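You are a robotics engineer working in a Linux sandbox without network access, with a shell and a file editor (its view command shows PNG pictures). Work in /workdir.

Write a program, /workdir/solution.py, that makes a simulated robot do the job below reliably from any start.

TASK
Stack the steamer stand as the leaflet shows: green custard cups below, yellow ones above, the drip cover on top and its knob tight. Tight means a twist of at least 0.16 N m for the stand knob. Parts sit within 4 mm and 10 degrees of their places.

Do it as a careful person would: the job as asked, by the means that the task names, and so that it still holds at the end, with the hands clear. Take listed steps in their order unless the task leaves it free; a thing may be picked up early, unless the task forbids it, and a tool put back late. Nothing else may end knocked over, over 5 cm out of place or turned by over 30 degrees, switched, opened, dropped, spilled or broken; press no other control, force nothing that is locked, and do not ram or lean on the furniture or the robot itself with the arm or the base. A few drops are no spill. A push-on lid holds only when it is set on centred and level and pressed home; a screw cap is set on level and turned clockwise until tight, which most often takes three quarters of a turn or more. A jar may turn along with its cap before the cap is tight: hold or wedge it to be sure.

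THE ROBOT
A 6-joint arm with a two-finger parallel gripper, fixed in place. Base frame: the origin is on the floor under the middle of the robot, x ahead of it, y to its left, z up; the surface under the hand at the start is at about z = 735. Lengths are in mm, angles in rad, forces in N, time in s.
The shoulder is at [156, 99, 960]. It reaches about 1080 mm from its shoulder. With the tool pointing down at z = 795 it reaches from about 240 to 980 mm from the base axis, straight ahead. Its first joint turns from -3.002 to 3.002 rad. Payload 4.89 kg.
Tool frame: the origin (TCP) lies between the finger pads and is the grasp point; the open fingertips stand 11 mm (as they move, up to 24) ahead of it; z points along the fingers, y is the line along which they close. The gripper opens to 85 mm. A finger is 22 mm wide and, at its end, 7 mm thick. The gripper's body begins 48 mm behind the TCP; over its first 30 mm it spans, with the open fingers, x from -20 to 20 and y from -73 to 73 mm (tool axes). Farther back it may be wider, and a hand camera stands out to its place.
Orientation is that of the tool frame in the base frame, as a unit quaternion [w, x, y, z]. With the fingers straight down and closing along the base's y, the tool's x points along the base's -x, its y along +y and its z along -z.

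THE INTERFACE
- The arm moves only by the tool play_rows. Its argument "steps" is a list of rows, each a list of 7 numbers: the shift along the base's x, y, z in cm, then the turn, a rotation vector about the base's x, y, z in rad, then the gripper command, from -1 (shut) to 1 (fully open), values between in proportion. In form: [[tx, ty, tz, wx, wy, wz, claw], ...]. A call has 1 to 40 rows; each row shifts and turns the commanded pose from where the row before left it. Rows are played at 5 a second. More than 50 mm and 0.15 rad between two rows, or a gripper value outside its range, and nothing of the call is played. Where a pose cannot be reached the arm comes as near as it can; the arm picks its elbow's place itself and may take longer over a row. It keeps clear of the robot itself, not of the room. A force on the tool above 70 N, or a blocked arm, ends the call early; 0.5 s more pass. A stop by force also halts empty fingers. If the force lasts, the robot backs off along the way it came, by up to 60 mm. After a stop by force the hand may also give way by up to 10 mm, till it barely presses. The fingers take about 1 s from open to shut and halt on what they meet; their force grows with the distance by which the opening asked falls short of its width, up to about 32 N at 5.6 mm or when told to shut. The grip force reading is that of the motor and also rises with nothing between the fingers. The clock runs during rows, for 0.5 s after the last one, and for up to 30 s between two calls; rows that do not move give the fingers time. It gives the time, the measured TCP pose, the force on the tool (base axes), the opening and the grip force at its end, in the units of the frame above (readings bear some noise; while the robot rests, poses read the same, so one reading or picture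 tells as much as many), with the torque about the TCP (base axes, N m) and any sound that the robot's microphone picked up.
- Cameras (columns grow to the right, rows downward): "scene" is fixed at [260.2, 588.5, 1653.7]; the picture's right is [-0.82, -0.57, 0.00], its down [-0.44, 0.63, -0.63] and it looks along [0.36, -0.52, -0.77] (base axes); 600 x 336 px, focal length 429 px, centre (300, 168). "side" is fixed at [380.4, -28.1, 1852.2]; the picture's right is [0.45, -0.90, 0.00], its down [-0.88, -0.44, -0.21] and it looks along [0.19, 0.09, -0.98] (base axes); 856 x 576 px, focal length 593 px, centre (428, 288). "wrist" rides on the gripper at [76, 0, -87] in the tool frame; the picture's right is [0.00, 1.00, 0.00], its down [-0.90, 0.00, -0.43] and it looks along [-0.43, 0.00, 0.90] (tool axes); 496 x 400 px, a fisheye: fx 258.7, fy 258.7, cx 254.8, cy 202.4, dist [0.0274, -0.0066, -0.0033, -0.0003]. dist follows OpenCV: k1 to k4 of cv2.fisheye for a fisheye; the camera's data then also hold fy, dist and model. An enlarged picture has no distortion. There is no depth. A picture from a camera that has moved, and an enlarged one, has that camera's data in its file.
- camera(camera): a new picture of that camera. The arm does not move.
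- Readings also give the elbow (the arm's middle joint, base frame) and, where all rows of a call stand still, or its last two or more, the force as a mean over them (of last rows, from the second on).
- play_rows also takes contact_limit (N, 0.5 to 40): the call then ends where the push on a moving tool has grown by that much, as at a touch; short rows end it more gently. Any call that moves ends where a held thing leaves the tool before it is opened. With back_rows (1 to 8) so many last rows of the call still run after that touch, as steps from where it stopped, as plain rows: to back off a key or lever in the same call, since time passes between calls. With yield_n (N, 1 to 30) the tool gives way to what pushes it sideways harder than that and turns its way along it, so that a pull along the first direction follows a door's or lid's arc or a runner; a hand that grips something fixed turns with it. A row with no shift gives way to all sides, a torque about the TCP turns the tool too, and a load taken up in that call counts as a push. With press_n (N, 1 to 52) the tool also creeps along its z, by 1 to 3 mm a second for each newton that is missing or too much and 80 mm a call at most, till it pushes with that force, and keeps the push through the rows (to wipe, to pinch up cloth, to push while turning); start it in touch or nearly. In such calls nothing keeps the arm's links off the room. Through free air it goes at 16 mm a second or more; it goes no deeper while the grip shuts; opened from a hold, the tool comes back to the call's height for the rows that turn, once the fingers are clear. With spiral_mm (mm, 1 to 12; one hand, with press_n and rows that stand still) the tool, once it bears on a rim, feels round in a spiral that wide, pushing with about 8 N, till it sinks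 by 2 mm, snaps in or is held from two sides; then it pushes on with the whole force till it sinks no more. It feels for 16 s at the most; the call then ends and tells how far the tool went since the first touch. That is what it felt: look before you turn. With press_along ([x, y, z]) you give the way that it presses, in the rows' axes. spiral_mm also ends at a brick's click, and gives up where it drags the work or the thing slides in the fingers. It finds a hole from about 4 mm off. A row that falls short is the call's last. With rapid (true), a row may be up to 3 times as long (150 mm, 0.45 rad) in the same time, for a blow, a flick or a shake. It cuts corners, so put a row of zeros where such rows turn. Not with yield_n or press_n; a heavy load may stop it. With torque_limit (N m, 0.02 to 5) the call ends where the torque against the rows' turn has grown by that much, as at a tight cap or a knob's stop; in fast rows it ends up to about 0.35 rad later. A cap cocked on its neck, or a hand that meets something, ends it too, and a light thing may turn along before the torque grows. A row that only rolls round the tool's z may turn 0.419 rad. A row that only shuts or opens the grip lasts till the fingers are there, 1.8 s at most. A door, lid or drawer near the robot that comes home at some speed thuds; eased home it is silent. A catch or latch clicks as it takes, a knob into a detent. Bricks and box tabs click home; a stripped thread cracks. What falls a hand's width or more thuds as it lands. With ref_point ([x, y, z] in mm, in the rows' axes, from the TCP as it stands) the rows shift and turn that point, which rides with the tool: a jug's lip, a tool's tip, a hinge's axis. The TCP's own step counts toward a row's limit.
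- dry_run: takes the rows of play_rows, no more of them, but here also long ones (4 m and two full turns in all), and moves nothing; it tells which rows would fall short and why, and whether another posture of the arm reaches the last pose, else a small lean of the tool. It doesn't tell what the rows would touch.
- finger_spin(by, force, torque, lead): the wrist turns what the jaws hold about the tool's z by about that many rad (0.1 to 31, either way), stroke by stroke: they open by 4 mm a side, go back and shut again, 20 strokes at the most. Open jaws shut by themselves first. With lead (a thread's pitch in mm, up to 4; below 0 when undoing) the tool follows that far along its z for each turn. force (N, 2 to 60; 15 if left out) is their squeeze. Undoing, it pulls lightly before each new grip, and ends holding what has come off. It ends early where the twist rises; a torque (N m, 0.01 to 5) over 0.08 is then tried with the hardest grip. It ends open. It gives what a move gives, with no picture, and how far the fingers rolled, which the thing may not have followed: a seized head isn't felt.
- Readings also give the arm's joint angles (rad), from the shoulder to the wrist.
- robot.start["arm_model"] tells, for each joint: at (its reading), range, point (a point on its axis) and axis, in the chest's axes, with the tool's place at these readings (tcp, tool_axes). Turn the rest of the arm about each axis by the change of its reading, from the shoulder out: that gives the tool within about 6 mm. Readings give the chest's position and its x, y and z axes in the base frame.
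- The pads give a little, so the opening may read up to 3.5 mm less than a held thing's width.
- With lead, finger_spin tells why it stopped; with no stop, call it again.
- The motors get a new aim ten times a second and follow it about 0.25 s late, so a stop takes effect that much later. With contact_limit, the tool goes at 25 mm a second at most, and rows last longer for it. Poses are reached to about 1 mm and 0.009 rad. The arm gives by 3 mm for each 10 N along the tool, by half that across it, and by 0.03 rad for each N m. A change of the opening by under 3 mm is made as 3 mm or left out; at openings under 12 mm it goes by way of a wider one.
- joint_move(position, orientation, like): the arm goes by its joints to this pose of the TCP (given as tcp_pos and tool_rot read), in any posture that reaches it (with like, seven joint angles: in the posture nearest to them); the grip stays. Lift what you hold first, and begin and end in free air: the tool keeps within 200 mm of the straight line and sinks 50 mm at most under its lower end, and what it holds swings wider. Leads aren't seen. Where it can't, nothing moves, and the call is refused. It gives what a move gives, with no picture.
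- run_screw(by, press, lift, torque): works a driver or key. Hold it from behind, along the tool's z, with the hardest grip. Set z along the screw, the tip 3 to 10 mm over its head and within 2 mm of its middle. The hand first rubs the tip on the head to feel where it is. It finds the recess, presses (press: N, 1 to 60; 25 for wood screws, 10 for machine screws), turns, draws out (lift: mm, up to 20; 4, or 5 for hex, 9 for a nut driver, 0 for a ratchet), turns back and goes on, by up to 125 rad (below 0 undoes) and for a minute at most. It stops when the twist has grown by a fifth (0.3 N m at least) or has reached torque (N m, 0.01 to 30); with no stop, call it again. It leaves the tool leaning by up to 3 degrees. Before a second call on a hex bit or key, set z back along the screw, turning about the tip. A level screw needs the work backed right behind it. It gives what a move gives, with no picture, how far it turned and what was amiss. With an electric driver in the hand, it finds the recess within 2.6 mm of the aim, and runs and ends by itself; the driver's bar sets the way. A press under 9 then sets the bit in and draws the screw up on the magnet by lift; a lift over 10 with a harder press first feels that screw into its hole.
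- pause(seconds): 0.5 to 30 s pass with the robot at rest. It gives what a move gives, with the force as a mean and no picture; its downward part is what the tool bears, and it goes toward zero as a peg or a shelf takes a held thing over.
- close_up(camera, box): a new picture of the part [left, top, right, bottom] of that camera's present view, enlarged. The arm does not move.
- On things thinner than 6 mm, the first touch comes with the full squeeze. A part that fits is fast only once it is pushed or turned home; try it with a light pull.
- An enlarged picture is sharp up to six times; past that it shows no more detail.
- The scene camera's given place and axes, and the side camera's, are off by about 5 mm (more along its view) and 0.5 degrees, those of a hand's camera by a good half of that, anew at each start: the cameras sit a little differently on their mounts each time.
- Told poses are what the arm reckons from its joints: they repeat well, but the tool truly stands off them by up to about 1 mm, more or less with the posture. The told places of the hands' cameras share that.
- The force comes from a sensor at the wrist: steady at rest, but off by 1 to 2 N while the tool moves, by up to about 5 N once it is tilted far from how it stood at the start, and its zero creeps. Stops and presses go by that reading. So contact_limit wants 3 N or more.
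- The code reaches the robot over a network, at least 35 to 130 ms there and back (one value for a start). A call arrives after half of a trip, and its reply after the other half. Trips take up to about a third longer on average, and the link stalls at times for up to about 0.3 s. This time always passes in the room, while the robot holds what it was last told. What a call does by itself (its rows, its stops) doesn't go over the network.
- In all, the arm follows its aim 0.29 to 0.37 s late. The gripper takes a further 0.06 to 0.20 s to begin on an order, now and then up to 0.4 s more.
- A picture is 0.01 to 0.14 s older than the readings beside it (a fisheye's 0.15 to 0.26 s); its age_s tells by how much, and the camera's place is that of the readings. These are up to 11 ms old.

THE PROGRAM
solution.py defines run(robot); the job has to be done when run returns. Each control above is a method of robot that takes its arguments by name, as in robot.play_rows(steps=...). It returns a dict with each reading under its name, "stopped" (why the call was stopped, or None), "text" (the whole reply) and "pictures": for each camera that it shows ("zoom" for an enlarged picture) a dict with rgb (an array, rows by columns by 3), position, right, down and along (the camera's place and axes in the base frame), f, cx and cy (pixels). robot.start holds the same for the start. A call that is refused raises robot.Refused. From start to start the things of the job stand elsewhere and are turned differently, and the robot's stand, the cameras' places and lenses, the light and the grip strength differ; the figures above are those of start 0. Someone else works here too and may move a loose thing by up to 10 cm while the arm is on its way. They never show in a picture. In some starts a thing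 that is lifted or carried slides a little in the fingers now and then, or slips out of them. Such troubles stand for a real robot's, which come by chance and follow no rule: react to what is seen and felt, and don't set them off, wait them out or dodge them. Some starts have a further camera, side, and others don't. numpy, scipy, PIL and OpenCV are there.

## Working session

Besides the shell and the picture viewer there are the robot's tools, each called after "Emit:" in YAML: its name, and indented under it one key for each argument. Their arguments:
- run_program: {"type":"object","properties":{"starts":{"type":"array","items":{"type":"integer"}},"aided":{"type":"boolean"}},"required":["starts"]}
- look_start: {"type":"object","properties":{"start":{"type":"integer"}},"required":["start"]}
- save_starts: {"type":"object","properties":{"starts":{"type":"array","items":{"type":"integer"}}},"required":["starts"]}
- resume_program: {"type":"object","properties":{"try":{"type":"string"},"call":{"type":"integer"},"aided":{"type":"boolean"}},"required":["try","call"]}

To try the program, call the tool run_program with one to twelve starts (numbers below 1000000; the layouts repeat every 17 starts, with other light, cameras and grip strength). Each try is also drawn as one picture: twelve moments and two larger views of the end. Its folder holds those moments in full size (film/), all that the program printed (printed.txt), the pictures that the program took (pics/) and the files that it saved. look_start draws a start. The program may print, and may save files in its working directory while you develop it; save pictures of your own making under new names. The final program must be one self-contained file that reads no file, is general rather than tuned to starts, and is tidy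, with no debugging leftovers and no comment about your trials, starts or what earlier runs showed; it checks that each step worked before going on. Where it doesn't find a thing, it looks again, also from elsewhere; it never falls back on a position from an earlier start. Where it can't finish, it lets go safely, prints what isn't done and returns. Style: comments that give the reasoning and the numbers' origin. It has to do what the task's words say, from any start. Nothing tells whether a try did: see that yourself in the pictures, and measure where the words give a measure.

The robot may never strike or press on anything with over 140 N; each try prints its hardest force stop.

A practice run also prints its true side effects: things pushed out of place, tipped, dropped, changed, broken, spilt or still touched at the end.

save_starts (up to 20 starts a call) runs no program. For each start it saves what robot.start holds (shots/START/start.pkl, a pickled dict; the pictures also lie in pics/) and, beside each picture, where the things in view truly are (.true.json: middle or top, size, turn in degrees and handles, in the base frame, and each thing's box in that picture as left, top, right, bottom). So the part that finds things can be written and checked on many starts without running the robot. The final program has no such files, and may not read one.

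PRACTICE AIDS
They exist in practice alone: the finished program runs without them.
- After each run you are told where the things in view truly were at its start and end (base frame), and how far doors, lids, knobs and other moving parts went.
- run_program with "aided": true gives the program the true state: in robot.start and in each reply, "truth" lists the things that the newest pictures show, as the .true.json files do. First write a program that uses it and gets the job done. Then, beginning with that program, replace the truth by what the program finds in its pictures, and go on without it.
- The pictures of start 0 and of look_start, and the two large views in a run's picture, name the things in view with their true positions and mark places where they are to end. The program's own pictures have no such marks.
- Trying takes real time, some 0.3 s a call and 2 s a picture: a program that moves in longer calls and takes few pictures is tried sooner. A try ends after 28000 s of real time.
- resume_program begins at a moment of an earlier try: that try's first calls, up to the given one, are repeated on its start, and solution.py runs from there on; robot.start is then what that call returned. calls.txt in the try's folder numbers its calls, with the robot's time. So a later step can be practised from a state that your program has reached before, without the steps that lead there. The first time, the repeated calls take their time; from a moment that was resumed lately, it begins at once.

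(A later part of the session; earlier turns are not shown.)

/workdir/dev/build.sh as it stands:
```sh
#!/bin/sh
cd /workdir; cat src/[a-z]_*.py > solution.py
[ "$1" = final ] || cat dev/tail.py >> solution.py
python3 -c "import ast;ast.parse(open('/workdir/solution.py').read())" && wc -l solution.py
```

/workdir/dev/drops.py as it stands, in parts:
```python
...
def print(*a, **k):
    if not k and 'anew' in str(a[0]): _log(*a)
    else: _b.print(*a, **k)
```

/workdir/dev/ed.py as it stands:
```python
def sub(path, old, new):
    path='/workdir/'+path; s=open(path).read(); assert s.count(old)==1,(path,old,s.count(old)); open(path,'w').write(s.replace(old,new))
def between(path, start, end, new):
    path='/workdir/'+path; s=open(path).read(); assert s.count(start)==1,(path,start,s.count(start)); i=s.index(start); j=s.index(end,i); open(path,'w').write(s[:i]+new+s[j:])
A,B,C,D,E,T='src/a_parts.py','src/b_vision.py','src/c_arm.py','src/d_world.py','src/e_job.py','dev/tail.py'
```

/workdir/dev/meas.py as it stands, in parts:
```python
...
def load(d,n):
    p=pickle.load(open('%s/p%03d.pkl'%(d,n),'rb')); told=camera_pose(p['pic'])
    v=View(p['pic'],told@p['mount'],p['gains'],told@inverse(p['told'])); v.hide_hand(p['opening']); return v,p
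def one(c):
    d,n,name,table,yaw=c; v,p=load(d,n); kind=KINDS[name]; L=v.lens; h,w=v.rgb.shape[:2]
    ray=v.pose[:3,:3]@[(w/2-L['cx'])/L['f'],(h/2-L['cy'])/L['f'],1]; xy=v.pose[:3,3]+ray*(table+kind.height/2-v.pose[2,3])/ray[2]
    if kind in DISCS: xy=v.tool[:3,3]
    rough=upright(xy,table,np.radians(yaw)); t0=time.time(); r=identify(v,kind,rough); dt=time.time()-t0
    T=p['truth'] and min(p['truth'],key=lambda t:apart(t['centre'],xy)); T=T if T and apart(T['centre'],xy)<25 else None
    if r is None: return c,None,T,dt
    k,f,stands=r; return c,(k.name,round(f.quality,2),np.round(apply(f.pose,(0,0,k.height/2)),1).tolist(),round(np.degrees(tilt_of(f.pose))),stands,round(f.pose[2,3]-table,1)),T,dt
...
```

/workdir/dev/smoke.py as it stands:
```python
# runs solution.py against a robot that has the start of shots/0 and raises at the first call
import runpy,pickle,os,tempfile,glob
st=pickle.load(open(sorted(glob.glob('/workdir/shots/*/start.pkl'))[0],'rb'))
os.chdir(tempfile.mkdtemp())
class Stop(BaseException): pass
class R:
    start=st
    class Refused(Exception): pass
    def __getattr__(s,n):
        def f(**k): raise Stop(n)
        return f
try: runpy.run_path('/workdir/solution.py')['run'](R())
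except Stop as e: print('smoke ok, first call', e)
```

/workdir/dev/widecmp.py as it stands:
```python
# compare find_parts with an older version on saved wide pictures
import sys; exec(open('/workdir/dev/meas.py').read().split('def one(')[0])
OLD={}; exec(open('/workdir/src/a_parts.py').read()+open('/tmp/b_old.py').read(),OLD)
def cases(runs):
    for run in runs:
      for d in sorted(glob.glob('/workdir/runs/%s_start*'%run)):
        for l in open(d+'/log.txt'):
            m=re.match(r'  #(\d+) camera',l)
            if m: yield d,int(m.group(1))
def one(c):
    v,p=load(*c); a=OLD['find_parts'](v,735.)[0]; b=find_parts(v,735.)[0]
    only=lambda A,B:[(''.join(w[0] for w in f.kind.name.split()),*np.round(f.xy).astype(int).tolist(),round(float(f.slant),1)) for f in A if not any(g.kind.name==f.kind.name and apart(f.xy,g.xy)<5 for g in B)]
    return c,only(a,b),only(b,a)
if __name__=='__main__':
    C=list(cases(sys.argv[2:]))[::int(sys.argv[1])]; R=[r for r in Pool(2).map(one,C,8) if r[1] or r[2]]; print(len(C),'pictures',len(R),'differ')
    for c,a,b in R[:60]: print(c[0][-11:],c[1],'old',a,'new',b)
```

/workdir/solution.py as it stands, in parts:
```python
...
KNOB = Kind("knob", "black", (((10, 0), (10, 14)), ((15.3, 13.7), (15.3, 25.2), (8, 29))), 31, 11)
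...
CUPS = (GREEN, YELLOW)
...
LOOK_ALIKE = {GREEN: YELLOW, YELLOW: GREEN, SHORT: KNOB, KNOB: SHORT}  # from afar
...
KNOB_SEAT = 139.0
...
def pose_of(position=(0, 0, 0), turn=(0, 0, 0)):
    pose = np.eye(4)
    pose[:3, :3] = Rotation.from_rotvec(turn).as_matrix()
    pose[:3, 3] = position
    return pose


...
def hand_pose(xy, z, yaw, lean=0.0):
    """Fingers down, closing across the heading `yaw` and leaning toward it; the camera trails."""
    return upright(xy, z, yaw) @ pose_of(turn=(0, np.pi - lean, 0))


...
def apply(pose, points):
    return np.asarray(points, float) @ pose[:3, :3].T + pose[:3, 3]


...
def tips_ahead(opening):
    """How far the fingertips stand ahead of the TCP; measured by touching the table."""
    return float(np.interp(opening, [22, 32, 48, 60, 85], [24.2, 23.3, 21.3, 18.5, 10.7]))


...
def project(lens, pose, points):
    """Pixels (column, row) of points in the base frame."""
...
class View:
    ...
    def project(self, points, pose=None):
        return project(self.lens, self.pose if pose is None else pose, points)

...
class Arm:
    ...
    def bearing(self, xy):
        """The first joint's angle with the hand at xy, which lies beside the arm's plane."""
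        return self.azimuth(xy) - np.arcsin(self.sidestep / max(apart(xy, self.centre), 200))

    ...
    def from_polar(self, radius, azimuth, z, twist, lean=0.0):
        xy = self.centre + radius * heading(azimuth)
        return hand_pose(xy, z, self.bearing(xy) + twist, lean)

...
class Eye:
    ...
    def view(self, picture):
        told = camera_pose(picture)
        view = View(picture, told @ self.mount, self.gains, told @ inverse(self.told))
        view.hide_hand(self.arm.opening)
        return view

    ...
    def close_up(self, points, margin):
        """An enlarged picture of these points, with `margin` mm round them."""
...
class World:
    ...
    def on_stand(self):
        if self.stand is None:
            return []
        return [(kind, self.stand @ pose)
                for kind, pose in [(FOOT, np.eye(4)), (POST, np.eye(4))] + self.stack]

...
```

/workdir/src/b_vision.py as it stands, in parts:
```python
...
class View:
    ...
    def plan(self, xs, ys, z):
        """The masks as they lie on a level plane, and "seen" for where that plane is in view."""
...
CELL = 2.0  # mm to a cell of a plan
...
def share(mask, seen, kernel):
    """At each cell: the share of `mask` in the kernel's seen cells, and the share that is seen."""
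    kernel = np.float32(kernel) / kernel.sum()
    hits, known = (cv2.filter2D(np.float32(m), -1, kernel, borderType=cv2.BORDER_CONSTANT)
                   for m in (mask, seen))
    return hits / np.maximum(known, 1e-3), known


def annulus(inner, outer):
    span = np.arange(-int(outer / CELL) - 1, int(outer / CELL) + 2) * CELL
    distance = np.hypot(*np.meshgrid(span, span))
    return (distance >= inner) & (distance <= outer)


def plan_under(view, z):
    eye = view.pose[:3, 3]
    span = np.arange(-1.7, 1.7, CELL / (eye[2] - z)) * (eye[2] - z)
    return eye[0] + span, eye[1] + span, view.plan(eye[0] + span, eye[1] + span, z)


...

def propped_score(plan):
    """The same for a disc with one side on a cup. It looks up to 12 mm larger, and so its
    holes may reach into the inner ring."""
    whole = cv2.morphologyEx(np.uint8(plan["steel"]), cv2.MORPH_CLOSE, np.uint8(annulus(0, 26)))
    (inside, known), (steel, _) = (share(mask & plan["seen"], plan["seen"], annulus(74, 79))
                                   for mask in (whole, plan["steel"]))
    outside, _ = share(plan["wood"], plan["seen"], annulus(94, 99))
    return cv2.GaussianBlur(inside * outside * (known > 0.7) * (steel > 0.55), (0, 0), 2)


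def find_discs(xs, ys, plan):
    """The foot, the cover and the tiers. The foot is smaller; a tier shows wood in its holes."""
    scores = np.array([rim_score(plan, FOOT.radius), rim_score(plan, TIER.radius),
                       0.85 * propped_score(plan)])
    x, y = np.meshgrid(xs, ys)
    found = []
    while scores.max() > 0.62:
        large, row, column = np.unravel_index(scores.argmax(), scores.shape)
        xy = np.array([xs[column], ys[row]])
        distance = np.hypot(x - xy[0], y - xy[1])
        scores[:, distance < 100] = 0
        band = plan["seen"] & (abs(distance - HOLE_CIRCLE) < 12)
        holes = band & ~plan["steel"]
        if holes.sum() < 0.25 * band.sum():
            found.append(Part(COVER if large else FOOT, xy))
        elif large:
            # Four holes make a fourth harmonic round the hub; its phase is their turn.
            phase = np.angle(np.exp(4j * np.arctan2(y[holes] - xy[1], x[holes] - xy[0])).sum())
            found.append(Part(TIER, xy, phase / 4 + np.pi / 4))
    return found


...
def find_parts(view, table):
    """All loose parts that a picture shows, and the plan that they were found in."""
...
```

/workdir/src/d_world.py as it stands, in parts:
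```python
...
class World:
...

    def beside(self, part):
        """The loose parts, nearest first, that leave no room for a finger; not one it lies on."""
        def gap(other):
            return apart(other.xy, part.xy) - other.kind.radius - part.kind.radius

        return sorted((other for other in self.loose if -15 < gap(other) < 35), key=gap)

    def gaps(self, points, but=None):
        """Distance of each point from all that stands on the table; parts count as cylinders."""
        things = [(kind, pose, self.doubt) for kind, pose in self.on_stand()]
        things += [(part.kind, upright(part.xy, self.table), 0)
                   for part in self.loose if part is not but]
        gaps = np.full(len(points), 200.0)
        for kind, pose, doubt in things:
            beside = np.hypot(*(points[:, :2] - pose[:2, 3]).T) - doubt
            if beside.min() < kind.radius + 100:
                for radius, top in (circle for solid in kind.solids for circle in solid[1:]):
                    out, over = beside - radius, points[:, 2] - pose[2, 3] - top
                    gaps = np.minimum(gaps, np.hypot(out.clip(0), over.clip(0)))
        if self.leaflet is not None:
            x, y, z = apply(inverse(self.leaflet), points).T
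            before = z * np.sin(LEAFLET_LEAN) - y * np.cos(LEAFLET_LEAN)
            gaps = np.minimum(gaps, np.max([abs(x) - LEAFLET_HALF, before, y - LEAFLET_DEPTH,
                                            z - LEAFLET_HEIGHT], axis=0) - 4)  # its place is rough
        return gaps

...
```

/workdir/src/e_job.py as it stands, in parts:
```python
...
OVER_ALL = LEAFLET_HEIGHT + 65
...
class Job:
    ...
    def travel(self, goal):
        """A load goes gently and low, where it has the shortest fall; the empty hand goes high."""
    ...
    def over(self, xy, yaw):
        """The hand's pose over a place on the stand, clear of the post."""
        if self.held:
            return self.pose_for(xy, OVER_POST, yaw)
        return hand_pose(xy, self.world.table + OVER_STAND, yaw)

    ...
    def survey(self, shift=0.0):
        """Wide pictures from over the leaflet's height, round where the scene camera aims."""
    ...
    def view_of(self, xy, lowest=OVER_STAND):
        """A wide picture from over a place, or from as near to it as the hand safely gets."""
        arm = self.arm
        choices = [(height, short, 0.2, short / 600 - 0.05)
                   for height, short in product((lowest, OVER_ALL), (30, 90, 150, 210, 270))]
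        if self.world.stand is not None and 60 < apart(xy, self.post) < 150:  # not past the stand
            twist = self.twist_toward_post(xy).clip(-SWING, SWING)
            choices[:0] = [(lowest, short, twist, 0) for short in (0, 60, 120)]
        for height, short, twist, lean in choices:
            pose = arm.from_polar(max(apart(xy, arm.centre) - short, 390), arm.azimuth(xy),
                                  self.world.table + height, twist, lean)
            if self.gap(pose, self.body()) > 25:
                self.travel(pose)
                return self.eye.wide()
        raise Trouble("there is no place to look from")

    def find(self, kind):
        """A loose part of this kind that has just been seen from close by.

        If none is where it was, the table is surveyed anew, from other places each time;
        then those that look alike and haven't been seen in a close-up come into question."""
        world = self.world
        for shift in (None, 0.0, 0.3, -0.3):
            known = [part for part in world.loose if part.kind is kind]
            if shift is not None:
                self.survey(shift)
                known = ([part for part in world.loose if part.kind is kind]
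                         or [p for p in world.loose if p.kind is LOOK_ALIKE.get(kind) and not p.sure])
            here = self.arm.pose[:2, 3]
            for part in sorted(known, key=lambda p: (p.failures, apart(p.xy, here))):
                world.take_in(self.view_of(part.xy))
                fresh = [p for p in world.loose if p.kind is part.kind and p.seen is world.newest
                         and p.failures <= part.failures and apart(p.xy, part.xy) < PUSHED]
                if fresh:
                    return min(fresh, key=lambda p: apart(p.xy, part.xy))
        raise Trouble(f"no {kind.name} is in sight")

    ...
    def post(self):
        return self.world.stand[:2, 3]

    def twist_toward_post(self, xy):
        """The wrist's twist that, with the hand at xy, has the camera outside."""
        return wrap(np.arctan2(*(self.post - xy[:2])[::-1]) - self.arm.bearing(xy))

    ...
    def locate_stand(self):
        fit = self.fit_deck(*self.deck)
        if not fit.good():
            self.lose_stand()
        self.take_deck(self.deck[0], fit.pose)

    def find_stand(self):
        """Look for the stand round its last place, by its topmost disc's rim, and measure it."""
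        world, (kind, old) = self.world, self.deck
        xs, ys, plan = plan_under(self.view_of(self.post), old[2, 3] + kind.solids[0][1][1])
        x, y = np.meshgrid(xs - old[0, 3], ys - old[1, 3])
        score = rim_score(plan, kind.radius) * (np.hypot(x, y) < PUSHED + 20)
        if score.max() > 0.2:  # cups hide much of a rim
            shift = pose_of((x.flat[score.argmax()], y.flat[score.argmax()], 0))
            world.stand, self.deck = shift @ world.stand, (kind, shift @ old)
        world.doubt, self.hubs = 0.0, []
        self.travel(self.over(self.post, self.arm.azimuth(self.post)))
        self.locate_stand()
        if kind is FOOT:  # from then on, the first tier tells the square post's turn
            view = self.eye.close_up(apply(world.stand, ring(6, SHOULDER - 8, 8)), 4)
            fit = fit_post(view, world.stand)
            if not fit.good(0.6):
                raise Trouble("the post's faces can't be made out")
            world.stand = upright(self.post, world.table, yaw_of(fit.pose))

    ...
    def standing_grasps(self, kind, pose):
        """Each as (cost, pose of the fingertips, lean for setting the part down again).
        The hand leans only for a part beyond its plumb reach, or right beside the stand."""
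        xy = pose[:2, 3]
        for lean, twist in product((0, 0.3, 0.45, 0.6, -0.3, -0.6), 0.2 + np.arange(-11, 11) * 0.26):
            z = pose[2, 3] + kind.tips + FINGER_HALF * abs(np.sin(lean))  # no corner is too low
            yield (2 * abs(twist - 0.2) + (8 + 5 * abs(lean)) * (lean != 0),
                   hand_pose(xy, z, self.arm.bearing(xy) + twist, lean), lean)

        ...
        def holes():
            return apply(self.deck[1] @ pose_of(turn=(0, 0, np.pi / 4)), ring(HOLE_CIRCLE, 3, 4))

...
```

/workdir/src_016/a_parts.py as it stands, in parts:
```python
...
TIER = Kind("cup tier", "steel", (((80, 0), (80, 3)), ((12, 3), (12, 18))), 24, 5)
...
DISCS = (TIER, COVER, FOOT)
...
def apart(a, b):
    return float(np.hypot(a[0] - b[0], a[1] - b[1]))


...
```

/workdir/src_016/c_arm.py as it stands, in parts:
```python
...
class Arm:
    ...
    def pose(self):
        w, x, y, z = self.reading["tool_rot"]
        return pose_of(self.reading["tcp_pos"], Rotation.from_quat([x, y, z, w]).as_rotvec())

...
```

```bash
cd /workdir && for s in 3 9; do sed -n 84,112p runs/018_start$s/log.txt | grep -E "take_in|fit|#" | cut -c1-210 | grep -v play_rows; done; grep -c "isn't as it was seen" runs/01[678]*/log.txt | tr '\n' ' ' | sed 's/runs.//g; s/.log.txt//g'
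```

```text
  #38 camera {'camera': 'wrist'}
    = take_in 15: ct(510,622) ct(270,369) dc(753,344) gc(220,642) gc(872,75) gc(361,503) *gc(557,242) k(740,57) *ls(467,267) ss(889,260) *ss(624,157) yc(296,740) yc(430,204) yc(77,440) *yc(532,118)
  #41 close_up {'camera': 'wrist', 'box': [208, 153, 300, 245]}
    fit fit_standing short spacer q=0.08 n=10 [630.4, 161.5, 735.0] yaw -0.0 tilt 0.0 d_tool [-7.1, 3.2, -0.0] [0.0, 0.0, 0.0] TRUE short spacer [661.0, 250.0, 745.0] yaw 174.0 tilt 0 z [735.0, 755.0]
    fit fit_standing knob q=0.11 n=13 [626.8, 164.3, 735.1] yaw -0.0 tilt 0.0 d_tool [-4.3, 6.8, -0.1] [0.0, 0.0, 0.0] TRUE short spacer [661.0, 250.0, 745.0] yaw 174.0 tilt 0 z [735.0, 755.0]
  #43 camera {'camera': 'wrist'}
    = take_in 15: ct(510,622) ct(270,369) dc(753,344) gc(220,642) gc(872,75) gc(361,503) *gc(557,241) k(740,57) *ls(467,266) ss(889,260) *ss(658,249) yc(296,740) yc(430,204) yc(77,440) *yc(532,118)
  #45 camera {'camera': 'wrist'}
    = take_in 15: *ct(510,622) ct(270,369) dc(753,344) gc(220,642) gc(872,75) *gc(361,503) *gc(556,240) *k(741,55) *ls(467,266) *ss(889,260) *ss(659,249) yc(296,740) yc(77,440) *yc(532,119) *yc(425,206)
  #38 camera {'camera': 'wrist'}
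    = take_in 15: ct(461,722) ct(313,616) *dc(719,474) gc(265,408) gc(730,275) gc(339,794) *gc(581,292) *k(466,336) *ls(720,174) *ss(614,358) *ss(389,396) yc(390,886) yc(241,774) *yc(411,484) *yc(647,205)
  #41 close_up {'camera': 'wrist', 'box': [203, 153, 295, 245]}
    fit fit_standing short spacer q=0.00 n=0 [614.3, 357.9, 734.8] yaw -0.0 tilt 0.0 d_tool [0.0, 0.0, 0.0] [0.0, 0.0, 0.0] TRUE short spacer [657.0, 298.0, 745.0] yaw -14.0 tilt 0 z [735.0, 755.0]
    fit fit_standing knob q=0.00 n=0 [614.3, 357.9, 734.8] yaw -0.0 tilt 0.0 d_tool [0.0, 0.0, 0.0] [0.0, 0.0, 0.0] TRUE short spacer [657.0, 298.0, 745.0] yaw -14.0 tilt 0 z [735.0, 755.0]
  #43 camera {'camera': 'wrist'}
    = take_in 15: ct(461,722) ct(313,616) dc(719,474) gc(265,408) gc(339,794) *gc(731,277) *gc(580,292) *k(466,335) *ls(719,174) *ss(655,298) *ss(389,396) yc(390,886) yc(241,774) *yc(411,483) *yc(647,205)
  #45 camera {'camera': 'wrist'}
    = take_in 15: *ct(461,722) *ct(312,618) *dc(717,474) gc(265,408) gc(339,794) *gc(731,278) *gc(580,293) *k(467,336) *ls(720,175) *ss(389,396) *ss(655,299) yc(390,886) yc(241,774) *yc(412,483) *yc(647,206)
016_start10:0 016_start12:0 016_start13:0 016_start14:0 016_start16:0 016_start2:0 016_start5:0 016_start9:0 017_start0:0 017_start1:2 017_start12:0 017_start3:0 017_start4:0 017_start6:0 017_start9:0 018_start1:2 018_start12:0 018_start3:22 018_start6:0 018_start9:2 
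```

```bash
cd /workdir && cat > dev/prop.py <<'EOF'
import sys; exec(open('/workdir/dev/meas.py').read().split('def one(')[0])
d='/workdir/runs/'+sys.argv[1]; xy=np.array(eval(sys.argv[2])); lo,hi=int(sys.argv[3]),int(sys.argv[4])
for l in open(d+'/log.txt'):
    m=re.match(r'  #(\d+) camera',l)
    if m and lo<=int(m.group(1))<=hi:
        v,p=load(d,int(m.group(1))); xs,ys,plan=plan_under(v,735.); e=v.pose[:3,3]; sl=apart(xy,e)/(e[2]-735)
        if sl>1.1: continue
        near=np.hypot(*np.meshgrid(xs-xy[0],ys-xy[1]))<40
        whole = cv2.morphologyEx(np.uint8(plan["steel"]), cv2.MORPH_CLOSE, np.uint8(annulus(0, 26)))
        (ins,kn),(st,_)=(share(k&plan['seen'],plan['seen'],annulus(74,79)) for k in (whole,plan['steel'])); out=share(plan['wood'],plan['seen'],annulus(94,99))[0]
        i=(ins*out*near).argmax()
        print(m.group(1),'slant %.2f h %.0f'%(sl,e[2]-735),'score %.2f'%(propped_score(plan)*near).max(),'in %.2f out %.2f known %.2f steel %.2f'%tuple(a.flat[i] for a in (ins,out,kn,st)))
EOF
sed -n '281,296p' runs/018_start9/log.txt | grep -oE "#[0-9]+ camera"; python3 dev/prop.py 018_start9 "(165,821)" 115 440; python3 dev/prop.py 018_start3 "(200,700)" 110 128;  python3 dev/prop.py 017_start12 "(531,548)" 100 335
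```

```text
#118 camera
#120 camera
118 slant 0.42 h 290 score 0.65 in 1.00 out 0.72 known 0.90 steel 0.96
120 slant 0.29 h 425 score 0.80 in 1.00 out 0.91 known 1.00 steel 0.99
122 slant 0.35 h 291 score 0.68 in 1.00 out 0.74 known 0.95 steel 0.98
124 slant 1.09 h 291 score 0.00 in 0.70 out 0.95 known 0.46 steel 0.64
135 slant 1.09 h 290 score 0.00 in 0.68 out 0.95 known 0.48 steel 0.63
137 slant 0.75 h 424 score 0.32 in 0.63 out 0.91 known 1.00 steel 0.61
139 slant 1.09 h 292 score 0.00 in 0.74 out 0.95 known 0.45 steel 0.65
238 slant 0.65 h 291 score 0.53 in 0.69 out 0.92 known 1.00 steel 0.68
253 slant 0.95 h 290 score 0.00 in 0.00 out 0.00 known 0.00 steel 0.00
255 slant 0.65 h 425 score 0.00 in 0.00 out 1.00 known 0.00 steel 0.00
257 slant 0.87 h 291 score 0.25 in 0.58 out 0.99 known 1.00 steel 0.52
274 slant 0.97 h 290 score 0.27 in 0.65 out 0.93 known 1.00 steel 0.58
337 slant 0.35 h 291 score 0.66 in 1.00 out 0.72 known 0.99 steel 0.98
339 slant 0.97 h 425 score 0.00 in 0.98 out 1.00 known 0.46 steel 0.77
349 slant 0.68 h 400 score 0.48 in 0.67 out 0.92 known 1.00 steel 0.66
351 slant 0.72 h 400 score 0.74 in 0.92 out 0.90 known 1.00 steel 0.82
362 slant 0.33 h 291 score 0.67 in 1.00 out 0.72 known 0.99 steel 0.98
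364 slant 0.90 h 425 score 0.00 in 0.98 out 0.97 known 0.18 steel 0.97
374 slant 1.06 h 399 score 0.13 in 0.82 out 0.84 known 0.63 steel 0.74
376 slant 0.49 h 400 score 0.69 in 0.85 out 0.91 known 1.00 steel 0.85
386 slant 0.33 h 290 score 0.66 in 1.00 out 0.73 known 1.00 steel 0.93
390 slant 1.03 h 425 score 0.00 in 0.00 out 1.00 known 0.00 steel -0.00
396 slant 0.93 h 400 score 0.14 in 0.59 out 0.93 known 1.00 steel 0.55
398 slant 0.65 h 400 score 0.68 in 0.83 out 0.90 known 1.00 steel 0.79
404 slant 1.04 h 290 score 0.00 in 0.00 out 1.00 known -0.00 steel 0.00
410 slant 0.33 h 291 score 0.67 in 1.00 out 0.73 known 0.99 steel 0.95
412 slant 0.44 h 290 score 0.61 in 0.99 out 0.70 known 0.87 steel 0.96
414 slant 0.30 h 425 score 0.78 in 1.00 out 0.91 known 1.00 steel 1.00
416 slant 0.34 h 292 score 0.66 in 1.00 out 0.72 known 0.99 steel 0.96
418 slant 0.97 h 425 score 0.00 in 0.98 out 1.00 known 0.45 steel 0.80
428 slant 0.68 h 400 score 0.42 in 0.66 out 0.91 known 1.00 steel 0.66
430 slant 0.72 h 399 score 0.73 in 0.92 out 0.90 known 1.00 steel 0.80
110 slant 0.42 h 290 score 0.54 in 0.88 out 0.68 known 0.92 steel 0.84
112 slant 0.28 h 425 score 0.68 in 0.90 out 0.89 known 1.00 steel 0.88
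114 slant 0.32 h 290 score 0.60 in 0.96 out 0.72 known 0.96 steel 0.93
107 slant 0.55 h 293 score 0.50 in 0.81 out 0.70 known 0.86 steel 0.79
129 slant 1.02 h 292 score 0.00 in 1.00 out 0.74 known 0.36 steel 0.95
144 slant 0.63 h 293 score 0.67 in 0.77 out 0.98 known 1.00 steel 0.65
227 slant 0.82 h 292 score 0.36 in 0.74 out 0.90 known 1.00 steel 0.58
242 slant 0.36 h 293 score 0.74 in 0.90 out 0.94 known 1.00 steel 0.85
244 slant 0.59 h 293 score 0.74 in 0.84 out 0.95 known 1.00 steel 0.69
261 slant 0.60 h 293 score 0.72 in 0.79 out 0.98 known 1.00 steel 0.66
319 slant 0.77 h 427 score 0.00 in 0.85 out 0.86 known 0.43 steel 0.67
321 slant 0.83 h 427 score 0.08 in 0.63 out 0.99 known 1.00 steel 0.53
327 slant 1.03 h 401 score 0.00 in 0.84 out 0.99 known 0.38 steel 0.65
329 slant 0.37 h 400 score 0.67 in 0.82 out 0.94 known 1.00 steel 0.81
331 slant 0.65 h 401 score 0.30 in 0.68 out 0.92 known 1.00 steel 0.62
333 slant 0.75 h 292 score 0.70 in 1.00 out 0.75 known 1.00 steel 0.76
335 slant 0.24 h 292 score 0.85 in 1.00 out 0.95 known 1.00 steel 0.96
```

```bash
cd /workdir && python3 - <<'EOF'
exec(open('dev/ed.py').read())
between(B,'def propped_score(','def find_discs','''def propped_score(plan):
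    """The same for a disc with one side on a cup: it looks oval, and up to a fifth larger."""
    middles = np.zeros_like(plan["steel"])
    steel = cv2.morphologyEx(np.uint8(plan["steel"]), cv2.MORPH_OPEN, np.ones((2, 2), np.uint8))
    for contour in cv2.findContours(steel, cv2.RETR_EXTERNAL, cv2.CHAIN_APPROX_NONE)[0]:
        radius = np.sqrt(cv2.contourArea(cv2.convexHull(contour)) / np.pi)
        (column, row), outer = cv2.minEnclosingCircle(contour)
        if 0.97 < radius * CELL / TIER.radius < 1.22 and outer < 1.13 * radius:
            middles[round(row), round(column)] = True
    return middles * share(plan["wood"], np.ones_like(middles), annulus(100, 105))[0]


''')
sub(B,"                       0.85 * propped_score(plan)])\n","                       propped_score(plan).clip(0, 0.63)])  # it counts last\n")
between(D,'    def beside(self, part):','    def gaps(self','''    def beside(self, part):
        """The other loose parts that leave too little room for a finger, nearest first."""
        def gap(other):
            return apart(other.xy, part.xy) - other.kind.radius - part.kind.radius

        return sorted((p for p in self.loose if p is not part and gap(p) < 35), key=gap)

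''')
sub('dev/prop.py',"'in %.2f out %.2f known %.2f steel %.2f'%tuple(a.flat[i] for a in (ins,out,kn,st)))","[(f.kind.name[0],*np.round(f.xy).astype(int).tolist()) for f in find_parts(v,735.)[0] if f.kind in DISCS and apart(f.xy,xy)<60])")
sub('dev/prop.py',"if sl>1.1","if sl>0.8")
EOF
(python3 dev/prop.py 018_start9 "(165,821)" 115 400; python3 dev/prop.py 018_start3 "(200,700)" 110 128;  python3 dev/prop.py 017_start12 "(531,548)" 100 335) | paste - - ; python3 dev/widecmp.py 3 016 018 | grep -vE "start9|start3" | cut -c1-100 | sed 's/old \[\] new//' | paste - - 
```

```text
118 slant 0.42 h 290 score 0.62 [('c', 174, 827)]	120 slant 0.29 h 425 score 0.93 [('c', 170, 823)]
122 slant 0.35 h 291 score 0.68 [('c', 173, 826)]	137 slant 0.75 h 424 score -0.00 []
238 slant 0.65 h 291 score 0.93 [('c', 163, 828)]	255 slant 0.65 h 425 score -0.00 []
337 slant 0.35 h 291 score 0.66 [('c', 172, 825)]	349 slant 0.68 h 400 score 0.92 [('c', 166, 832)]
351 slant 0.72 h 400 score 0.92 [('c', 179, 828)]	362 slant 0.33 h 291 score 0.67 [('c', 172, 825)]
376 slant 0.49 h 400 score 0.91 [('c', 168, 831)]	386 slant 0.33 h 290 score 0.67 [('c', 173, 826)]
398 slant 0.65 h 400 score 0.90 [('c', 173, 832)]	110 slant 0.42 h 290 score 0.57 []
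112 slant 0.28 h 425 score 0.88 [('c', 193, 712)]	114 slant 0.32 h 290 score 0.63 [('c', 195, 715)]
107 slant 0.55 h 293 score 0.60 []	144 slant 0.63 h 293 score 0.96 [('c', 525, 558)]
242 slant 0.36 h 293 score 0.91 [('c', 534, 548)]	244 slant 0.59 h 293 score 0.96 [('c', 537, 541)]
261 slant 0.60 h 293 score 0.94 [('c', 540, 543)]	319 slant 0.77 h 427 score -0.00 []
329 slant 0.37 h 400 score 0.99 [('c', 528, 552)]	331 slant 0.65 h 401 score -0.00 []
333 slant 0.75 h 292 score 0.90 [('c', 515, 539)]	335 slant 0.24 h 292 score 0.95 [('c', 527, 551)]
419 pictures 78 differ	016_start13 330  [('ct', 441, -427, 0.7), ('gc', 466, -378, 0.6), ('gc', 390, -400, 0.7), 
016_start16 251  [('ct', 225, 582, 1.0), ('gc', 228, 529, 0.9), ('gc', 233, 647, 1.3)]	016_start16 285  [('ct', 224, 582, 1.0), ('gc', 228, 529, 0.9), ('gc', 289, 568, 1.0), ('g
016_start16 307  [('ct', 219, 580, 0.9), ('gc', 227, 526, 0.8), ('gc', 279, 583, 1.0), ('g	016_start16 321  [('ct', 224, 585, 1.0), ('gc', 228, 529, 0.9), ('gc', 288, 570, 1.0), ('g
016_start16 374  [('ct', 211, 565, 0.7), ('gc', 266, 562, 0.5)]	016_start16 380  [('ct', 250, 569, 0.6), ('gc', 242, 618, 0.7), ('gc', 299, 567, 0.7), ('g
/016_start2 78  [('dc', 501, 18, 0.7)]	/016_start2 154  [('ct', 499, -12, 0.8), ('gc', 449, 14, 0.6), ('gc', 550, -38, 1.0)]
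/016_start2 213  [('ct', 490, 22, 0.7), ('gc', 537, -7, 0.7), ('gc', 519, 71, 0.8)]	/016_start2 225  [('ct', 493, -13, 0.6), ('gc', 521, 36, 0.6), ('gc', 542, -29, 0.8), ('gc
/018_start1 146  [('dc', 677, 547, 0.9)]	/018_start1 313  [('ct', 705, 502, 1.1), ('ct', 311, 575, 0.3), ('gc', 651, 520, 1.0), ('g
/018_start1 372  [('ct', 684, 511, 0.4), ('gc', 628, 518, 0.3), ('gc', 687, 563, 0.4), ('g	/018_start1 427  [('ct', 490, 218, 0.4)]
/018_start1 433  [('ct', 687, 556, 1.2), ('gc', 634, 556, 1.1), ('gc', 681, 495, 1.1), ('l	/018_start1 469  [('ct', 677, 541, 0.7), ('gc', 669, 484, 0.6), ('gc', 730, 532, 0.7), ('g
/018_start1 481  [('ct', 486, 221, 0.5)]	/018_start1 506  [('ct', 491, 214, 0.5)]
018_start12 149  [('dc', 716, 468, 0.5), ('ct', 543, 557, 0.5)]	018_start12 247  [('ct', 729, 451, 1.1), ('ct', 549, 552, 0.4), ('gc', 675, 464, 0.9), ('g
018_start12 268  [('ct', 555, 552, 0.7), ('yc', 470, 500, 0.4)]	018_start12 326  [('ct', 726, 460, 0.9), ('gc', 671, 469, 0.7), ('gc', 715, 402, 0.9), ('l
/018_start6 154  [('dc', 631, -82, 0.5), ('gc', 669, -126, 0.4)]	/018_start6 252  [('ct', 646, -83, 0.6), ('gc', 675, -53, 0.8), ('gc', 602, -48, 0.7), ('g
```

```bash
cd /workdir && python3 - <<'EOF'
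exec(open('dev/ed.py').read())
sub(B,'''    return middles * share(plan["wood"], np.ones_like(middles), annulus(100, 105))[0]
''','''    outside, known = share(plan["wood"], plan["seen"], annulus(100, 105))
    return middles * outside * (known > 0.55)
''')
EOF
(python3 dev/prop.py 018_start9 "(165,821)" 115 340; python3 dev/prop.py 018_start3 "(200,700)" 110 128;  python3 dev/prop.py 017_start12 "(531,548)" 100 150) | paste - - ; awk 'length > 100' src/*.py | cut -c1-130; cp -r src src_018; dev/build.sh && python3 dev/smoke.py | tail -1
```

```text
118 slant 0.42 h 290 score 0.75 [('c', 174, 827)]	120 slant 0.29 h 425 score 0.93 [('c', 170, 823)]
122 slant 0.35 h 291 score 0.77 [('c', 173, 826)]	137 slant 0.75 h 424 score -0.00 []
238 slant 0.65 h 291 score 0.93 [('c', 163, 828)]	255 slant 0.65 h 425 score -0.00 []
337 slant 0.35 h 291 score 0.74 [('c', 172, 825)]	110 slant 0.42 h 290 score 0.69 [('c', 196, 715)]
112 slant 0.28 h 425 score 0.88 [('c', 193, 712)]	114 slant 0.32 h 290 score 0.71 [('c', 195, 715)]
107 slant 0.55 h 293 score 0.77 [('c', 533, 554)]	144 slant 0.63 h 293 score 0.96 [('c', 525, 558)]
            near, far = (cv2.dilate(np.uint8(patch), np.ones((n, n), np.uint8)) > 0 for n in (5, 11))
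    along, out = (view.project(apply(pose, points + 0.01 * d)) - pixels for d in (tangents, outward))
        reply = self.arm.robot.close_up(camera="wrist", box=[u - half, v - half, u + half, v + half])
            self.travel(self.arm.from_polar(radius + 100 * shift, self.ahead + side * (angle + shift),
                         or [p for p in world.loose if p.kind is LOOK_ALIKE.get(kind) and not p.sure])
        poses = [self.over(self.post, arm.bearing(self.post) + twist) @ pose_of((-90, 150 * side, 0))
        for lean, twist in product((0, 0.3, 0.45, 0.6, -0.3, -0.6), 0.2 + np.arange(-11, 11) * 0.26):
        index = max(range(4), key=lambda i: (min([apart(holes()[i], cup) for cup in cups] + [99]) // 30,
            (self.set_cup if kind in CUPS else self.start_knob if kind is KNOB else self.thread)(seat)
        grasp = hand_pose(self.post, world.table + KNOB_SEAT + KNOB.tips + 2 + tips_ahead(KNOB.width), yaw)
1702 solution.py
smoke ok, first call play_rows
```

```bash
cd /workdir && python3 - <<'EOF'
exec(open('dev/ed.py').read())
sub(B,'''            near, far = (cv2.dilate(np.uint8(patch), np.ones((n, n), np.uint8)) > 0 for n in (5, 11))
''','''            near, far = (cv2.dilate(np.uint8(patch), np.ones((n, n))) > 0 for n in (5, 11))
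''')
sub(B,'''    along, out = (view.project(apply(pose, points + 0.01 * d)) - pixels for d in (tangents, outward))
''','''    along, out = (view.project(apply(pose, points + 0.01 * way)) - pixels
                  for way in (tangents, outward))
''')
sub(C,'''        reply = self.arm.robot.close_up(camera="wrist", box=[u - half, v - half, u + half, v + half])
        return self.view(reply["pictures"]["zoom"])
''','''        box = [u - half, v - half, u + half, v + half]
        return self.view(self.arm.robot.close_up(camera="wrist", box=box)["pictures"]["zoom"])
''')
sub(E,'''            self.travel(self.arm.from_polar(radius + 100 * shift, self.ahead + side * (angle + shift),
                                            self.world.table + OVER_ALL, 0.2, lean))
''','''            azimuth, z = self.ahead + side * (angle + shift), self.world.table + OVER_ALL
            self.travel(self.arm.from_polar(radius + 100 * shift, azimuth, z, 0.2, lean))
''')
sub(E,'''            known = [part for part in world.loose if part.kind is kind]
            if shift is not None:
                self.survey(shift)
                known = ([part for part in world.loose if part.kind is kind]
                         or [p for p in world.loose if p.kind is LOOK_ALIKE.get(kind) and not p.sure])
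''','''            if shift is not None:
                self.survey(shift)
            known = [p for p in world.loose if p.kind is kind]
            if shift is not None and not known:
                known = [p for p in world.loose if p.kind is LOOK_ALIKE.get(kind) and not p.sure]
''')
sub(E,'''        poses = [self.over(self.post, arm.bearing(self.post) + twist) @ pose_of((-90, 150 * side, 0))
                 for twist, side in product(np.arange(-2.4, 2.5, 0.4), (-1, 1))]
''','''        poses = [self.over(self.post, arm.bearing(self.post) + twist) @ pose_of((-90, aside, 0))
                 for twist, aside in product(np.arange(-2.4, 2.5, 0.4), (-150, 150))]
''')
sub(E,'''        xy = pose[:2, 3]
        for lean, twist in product((0, 0.3, 0.45, 0.6, -0.3, -0.6), 0.2 + np.arange(-11, 11) * 0.26):
''','''        xy, twists = pose[:2, 3], 0.2 + np.arange(-11, 11) * 0.26
        for lean, twist in product((0, 0.3, 0.45, 0.6, -0.3, -0.6), twists):
''')
between(E,'''        twist = self.twist_toward_post
        # Where the wrist''','''        self.locate_stand()
        hole = holes()[index]''','''        def urgency(hole):
            """Where the wrist runs out, the fingers stand askew, so that hole is filled first;
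            then the one opposite, as a lopsided tier tilts on the post."""
            cups = [pose[:2, 3] for other, pose in world.on_stand() if other is kind]
            nearest = min((apart(hole, cup) for cup in cups), default=0)
            return nearest // 30, abs(self.twist_toward_post(hole))

        index, hole = max(enumerate(holes()), key=lambda entry: urgency(entry[1]))
        yaw = arm.bearing(hole) + np.clip(self.twist_toward_post(hole), -arm.TWIST, arm.TWIST)
        self.travel(self.over(hole, yaw))
''')
sub(E,'''            (self.set_cup if kind in CUPS else self.start_knob if kind is KNOB else self.thread)(seat)
''','''            put = self.set_cup if kind in CUPS else self.start_knob if kind is KNOB else self.thread
            put(seat)
''')
sub(E,'''        grasp = hand_pose(self.post, world.table + KNOB_SEAT + KNOB.tips + 2 + tips_ahead(KNOB.width), yaw)
''','''        tips = world.table + KNOB_SEAT + KNOB.tips + 2
        grasp = hand_pose(self.post, tips + tips_ahead(KNOB.width), yaw)
''')
EOF
awk 'length > 100' src/*.py; sed -n '/def set_cup/,/def start_knob/p' src/e_job.py | head -24; dev/build.sh && python3 dev/smoke.py | tail -1; python3 -m pyflakes solution.py 2>&1 | head; python3 - <<'EOF'
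import cv2,numpy as np
p=np.zeros((20,20),bool);p[10,10]=1
print([(cv2.dilate(np.uint8(p), np.ones((n, n))) > 0).sum() for n in (5,11)])
EOF
```

```text
    def set_cup(self, seat):
        """Hang the held cup in a free hole, with the fingers across and the camera outside."""
        arm, world, (kind, _) = self.arm, self.world, self.held

        def holes():
            return apply(self.deck[1] @ pose_of(turn=(0, 0, np.pi / 4)), ring(HOLE_CIRCLE, 3, 4))

        def urgency(hole):
            """Where the wrist runs out, the fingers stand askew, so that hole is filled first;
            then the one opposite, as a lopsided tier tilts on the post."""
            cups = [pose[:2, 3] for other, pose in world.on_stand() if other is kind]
            nearest = min((apart(hole, cup) for cup in cups), default=0)
            return nearest // 30, abs(self.twist_toward_post(hole))

        index, hole = max(enumerate(holes()), key=lambda entry: urgency(entry[1]))
        yaw = arm.bearing(hole) + np.clip(self.twist_toward_post(hole), -arm.TWIST, arm.TWIST)
        self.travel(self.over(hole, yaw))
        self.locate_stand()
        hole = holes()[index]
        plate = hole[2] - world.table
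        self.aim = inverse(world.stand) @ upright(hole, world.table + seat)
        self.check_hold()
        arm.move(self.over(hole, yaw), self.pose_for(hole, plate + 12, yaw), stride=25)
        seated = self.pose_for(hole, plate - CUP_SHOULDER, yaw)
1707 solution.py
smoke ok, first call play_rows
python3.13: No module named pyflakes
[np.int64(25), np.int64(121)]
```

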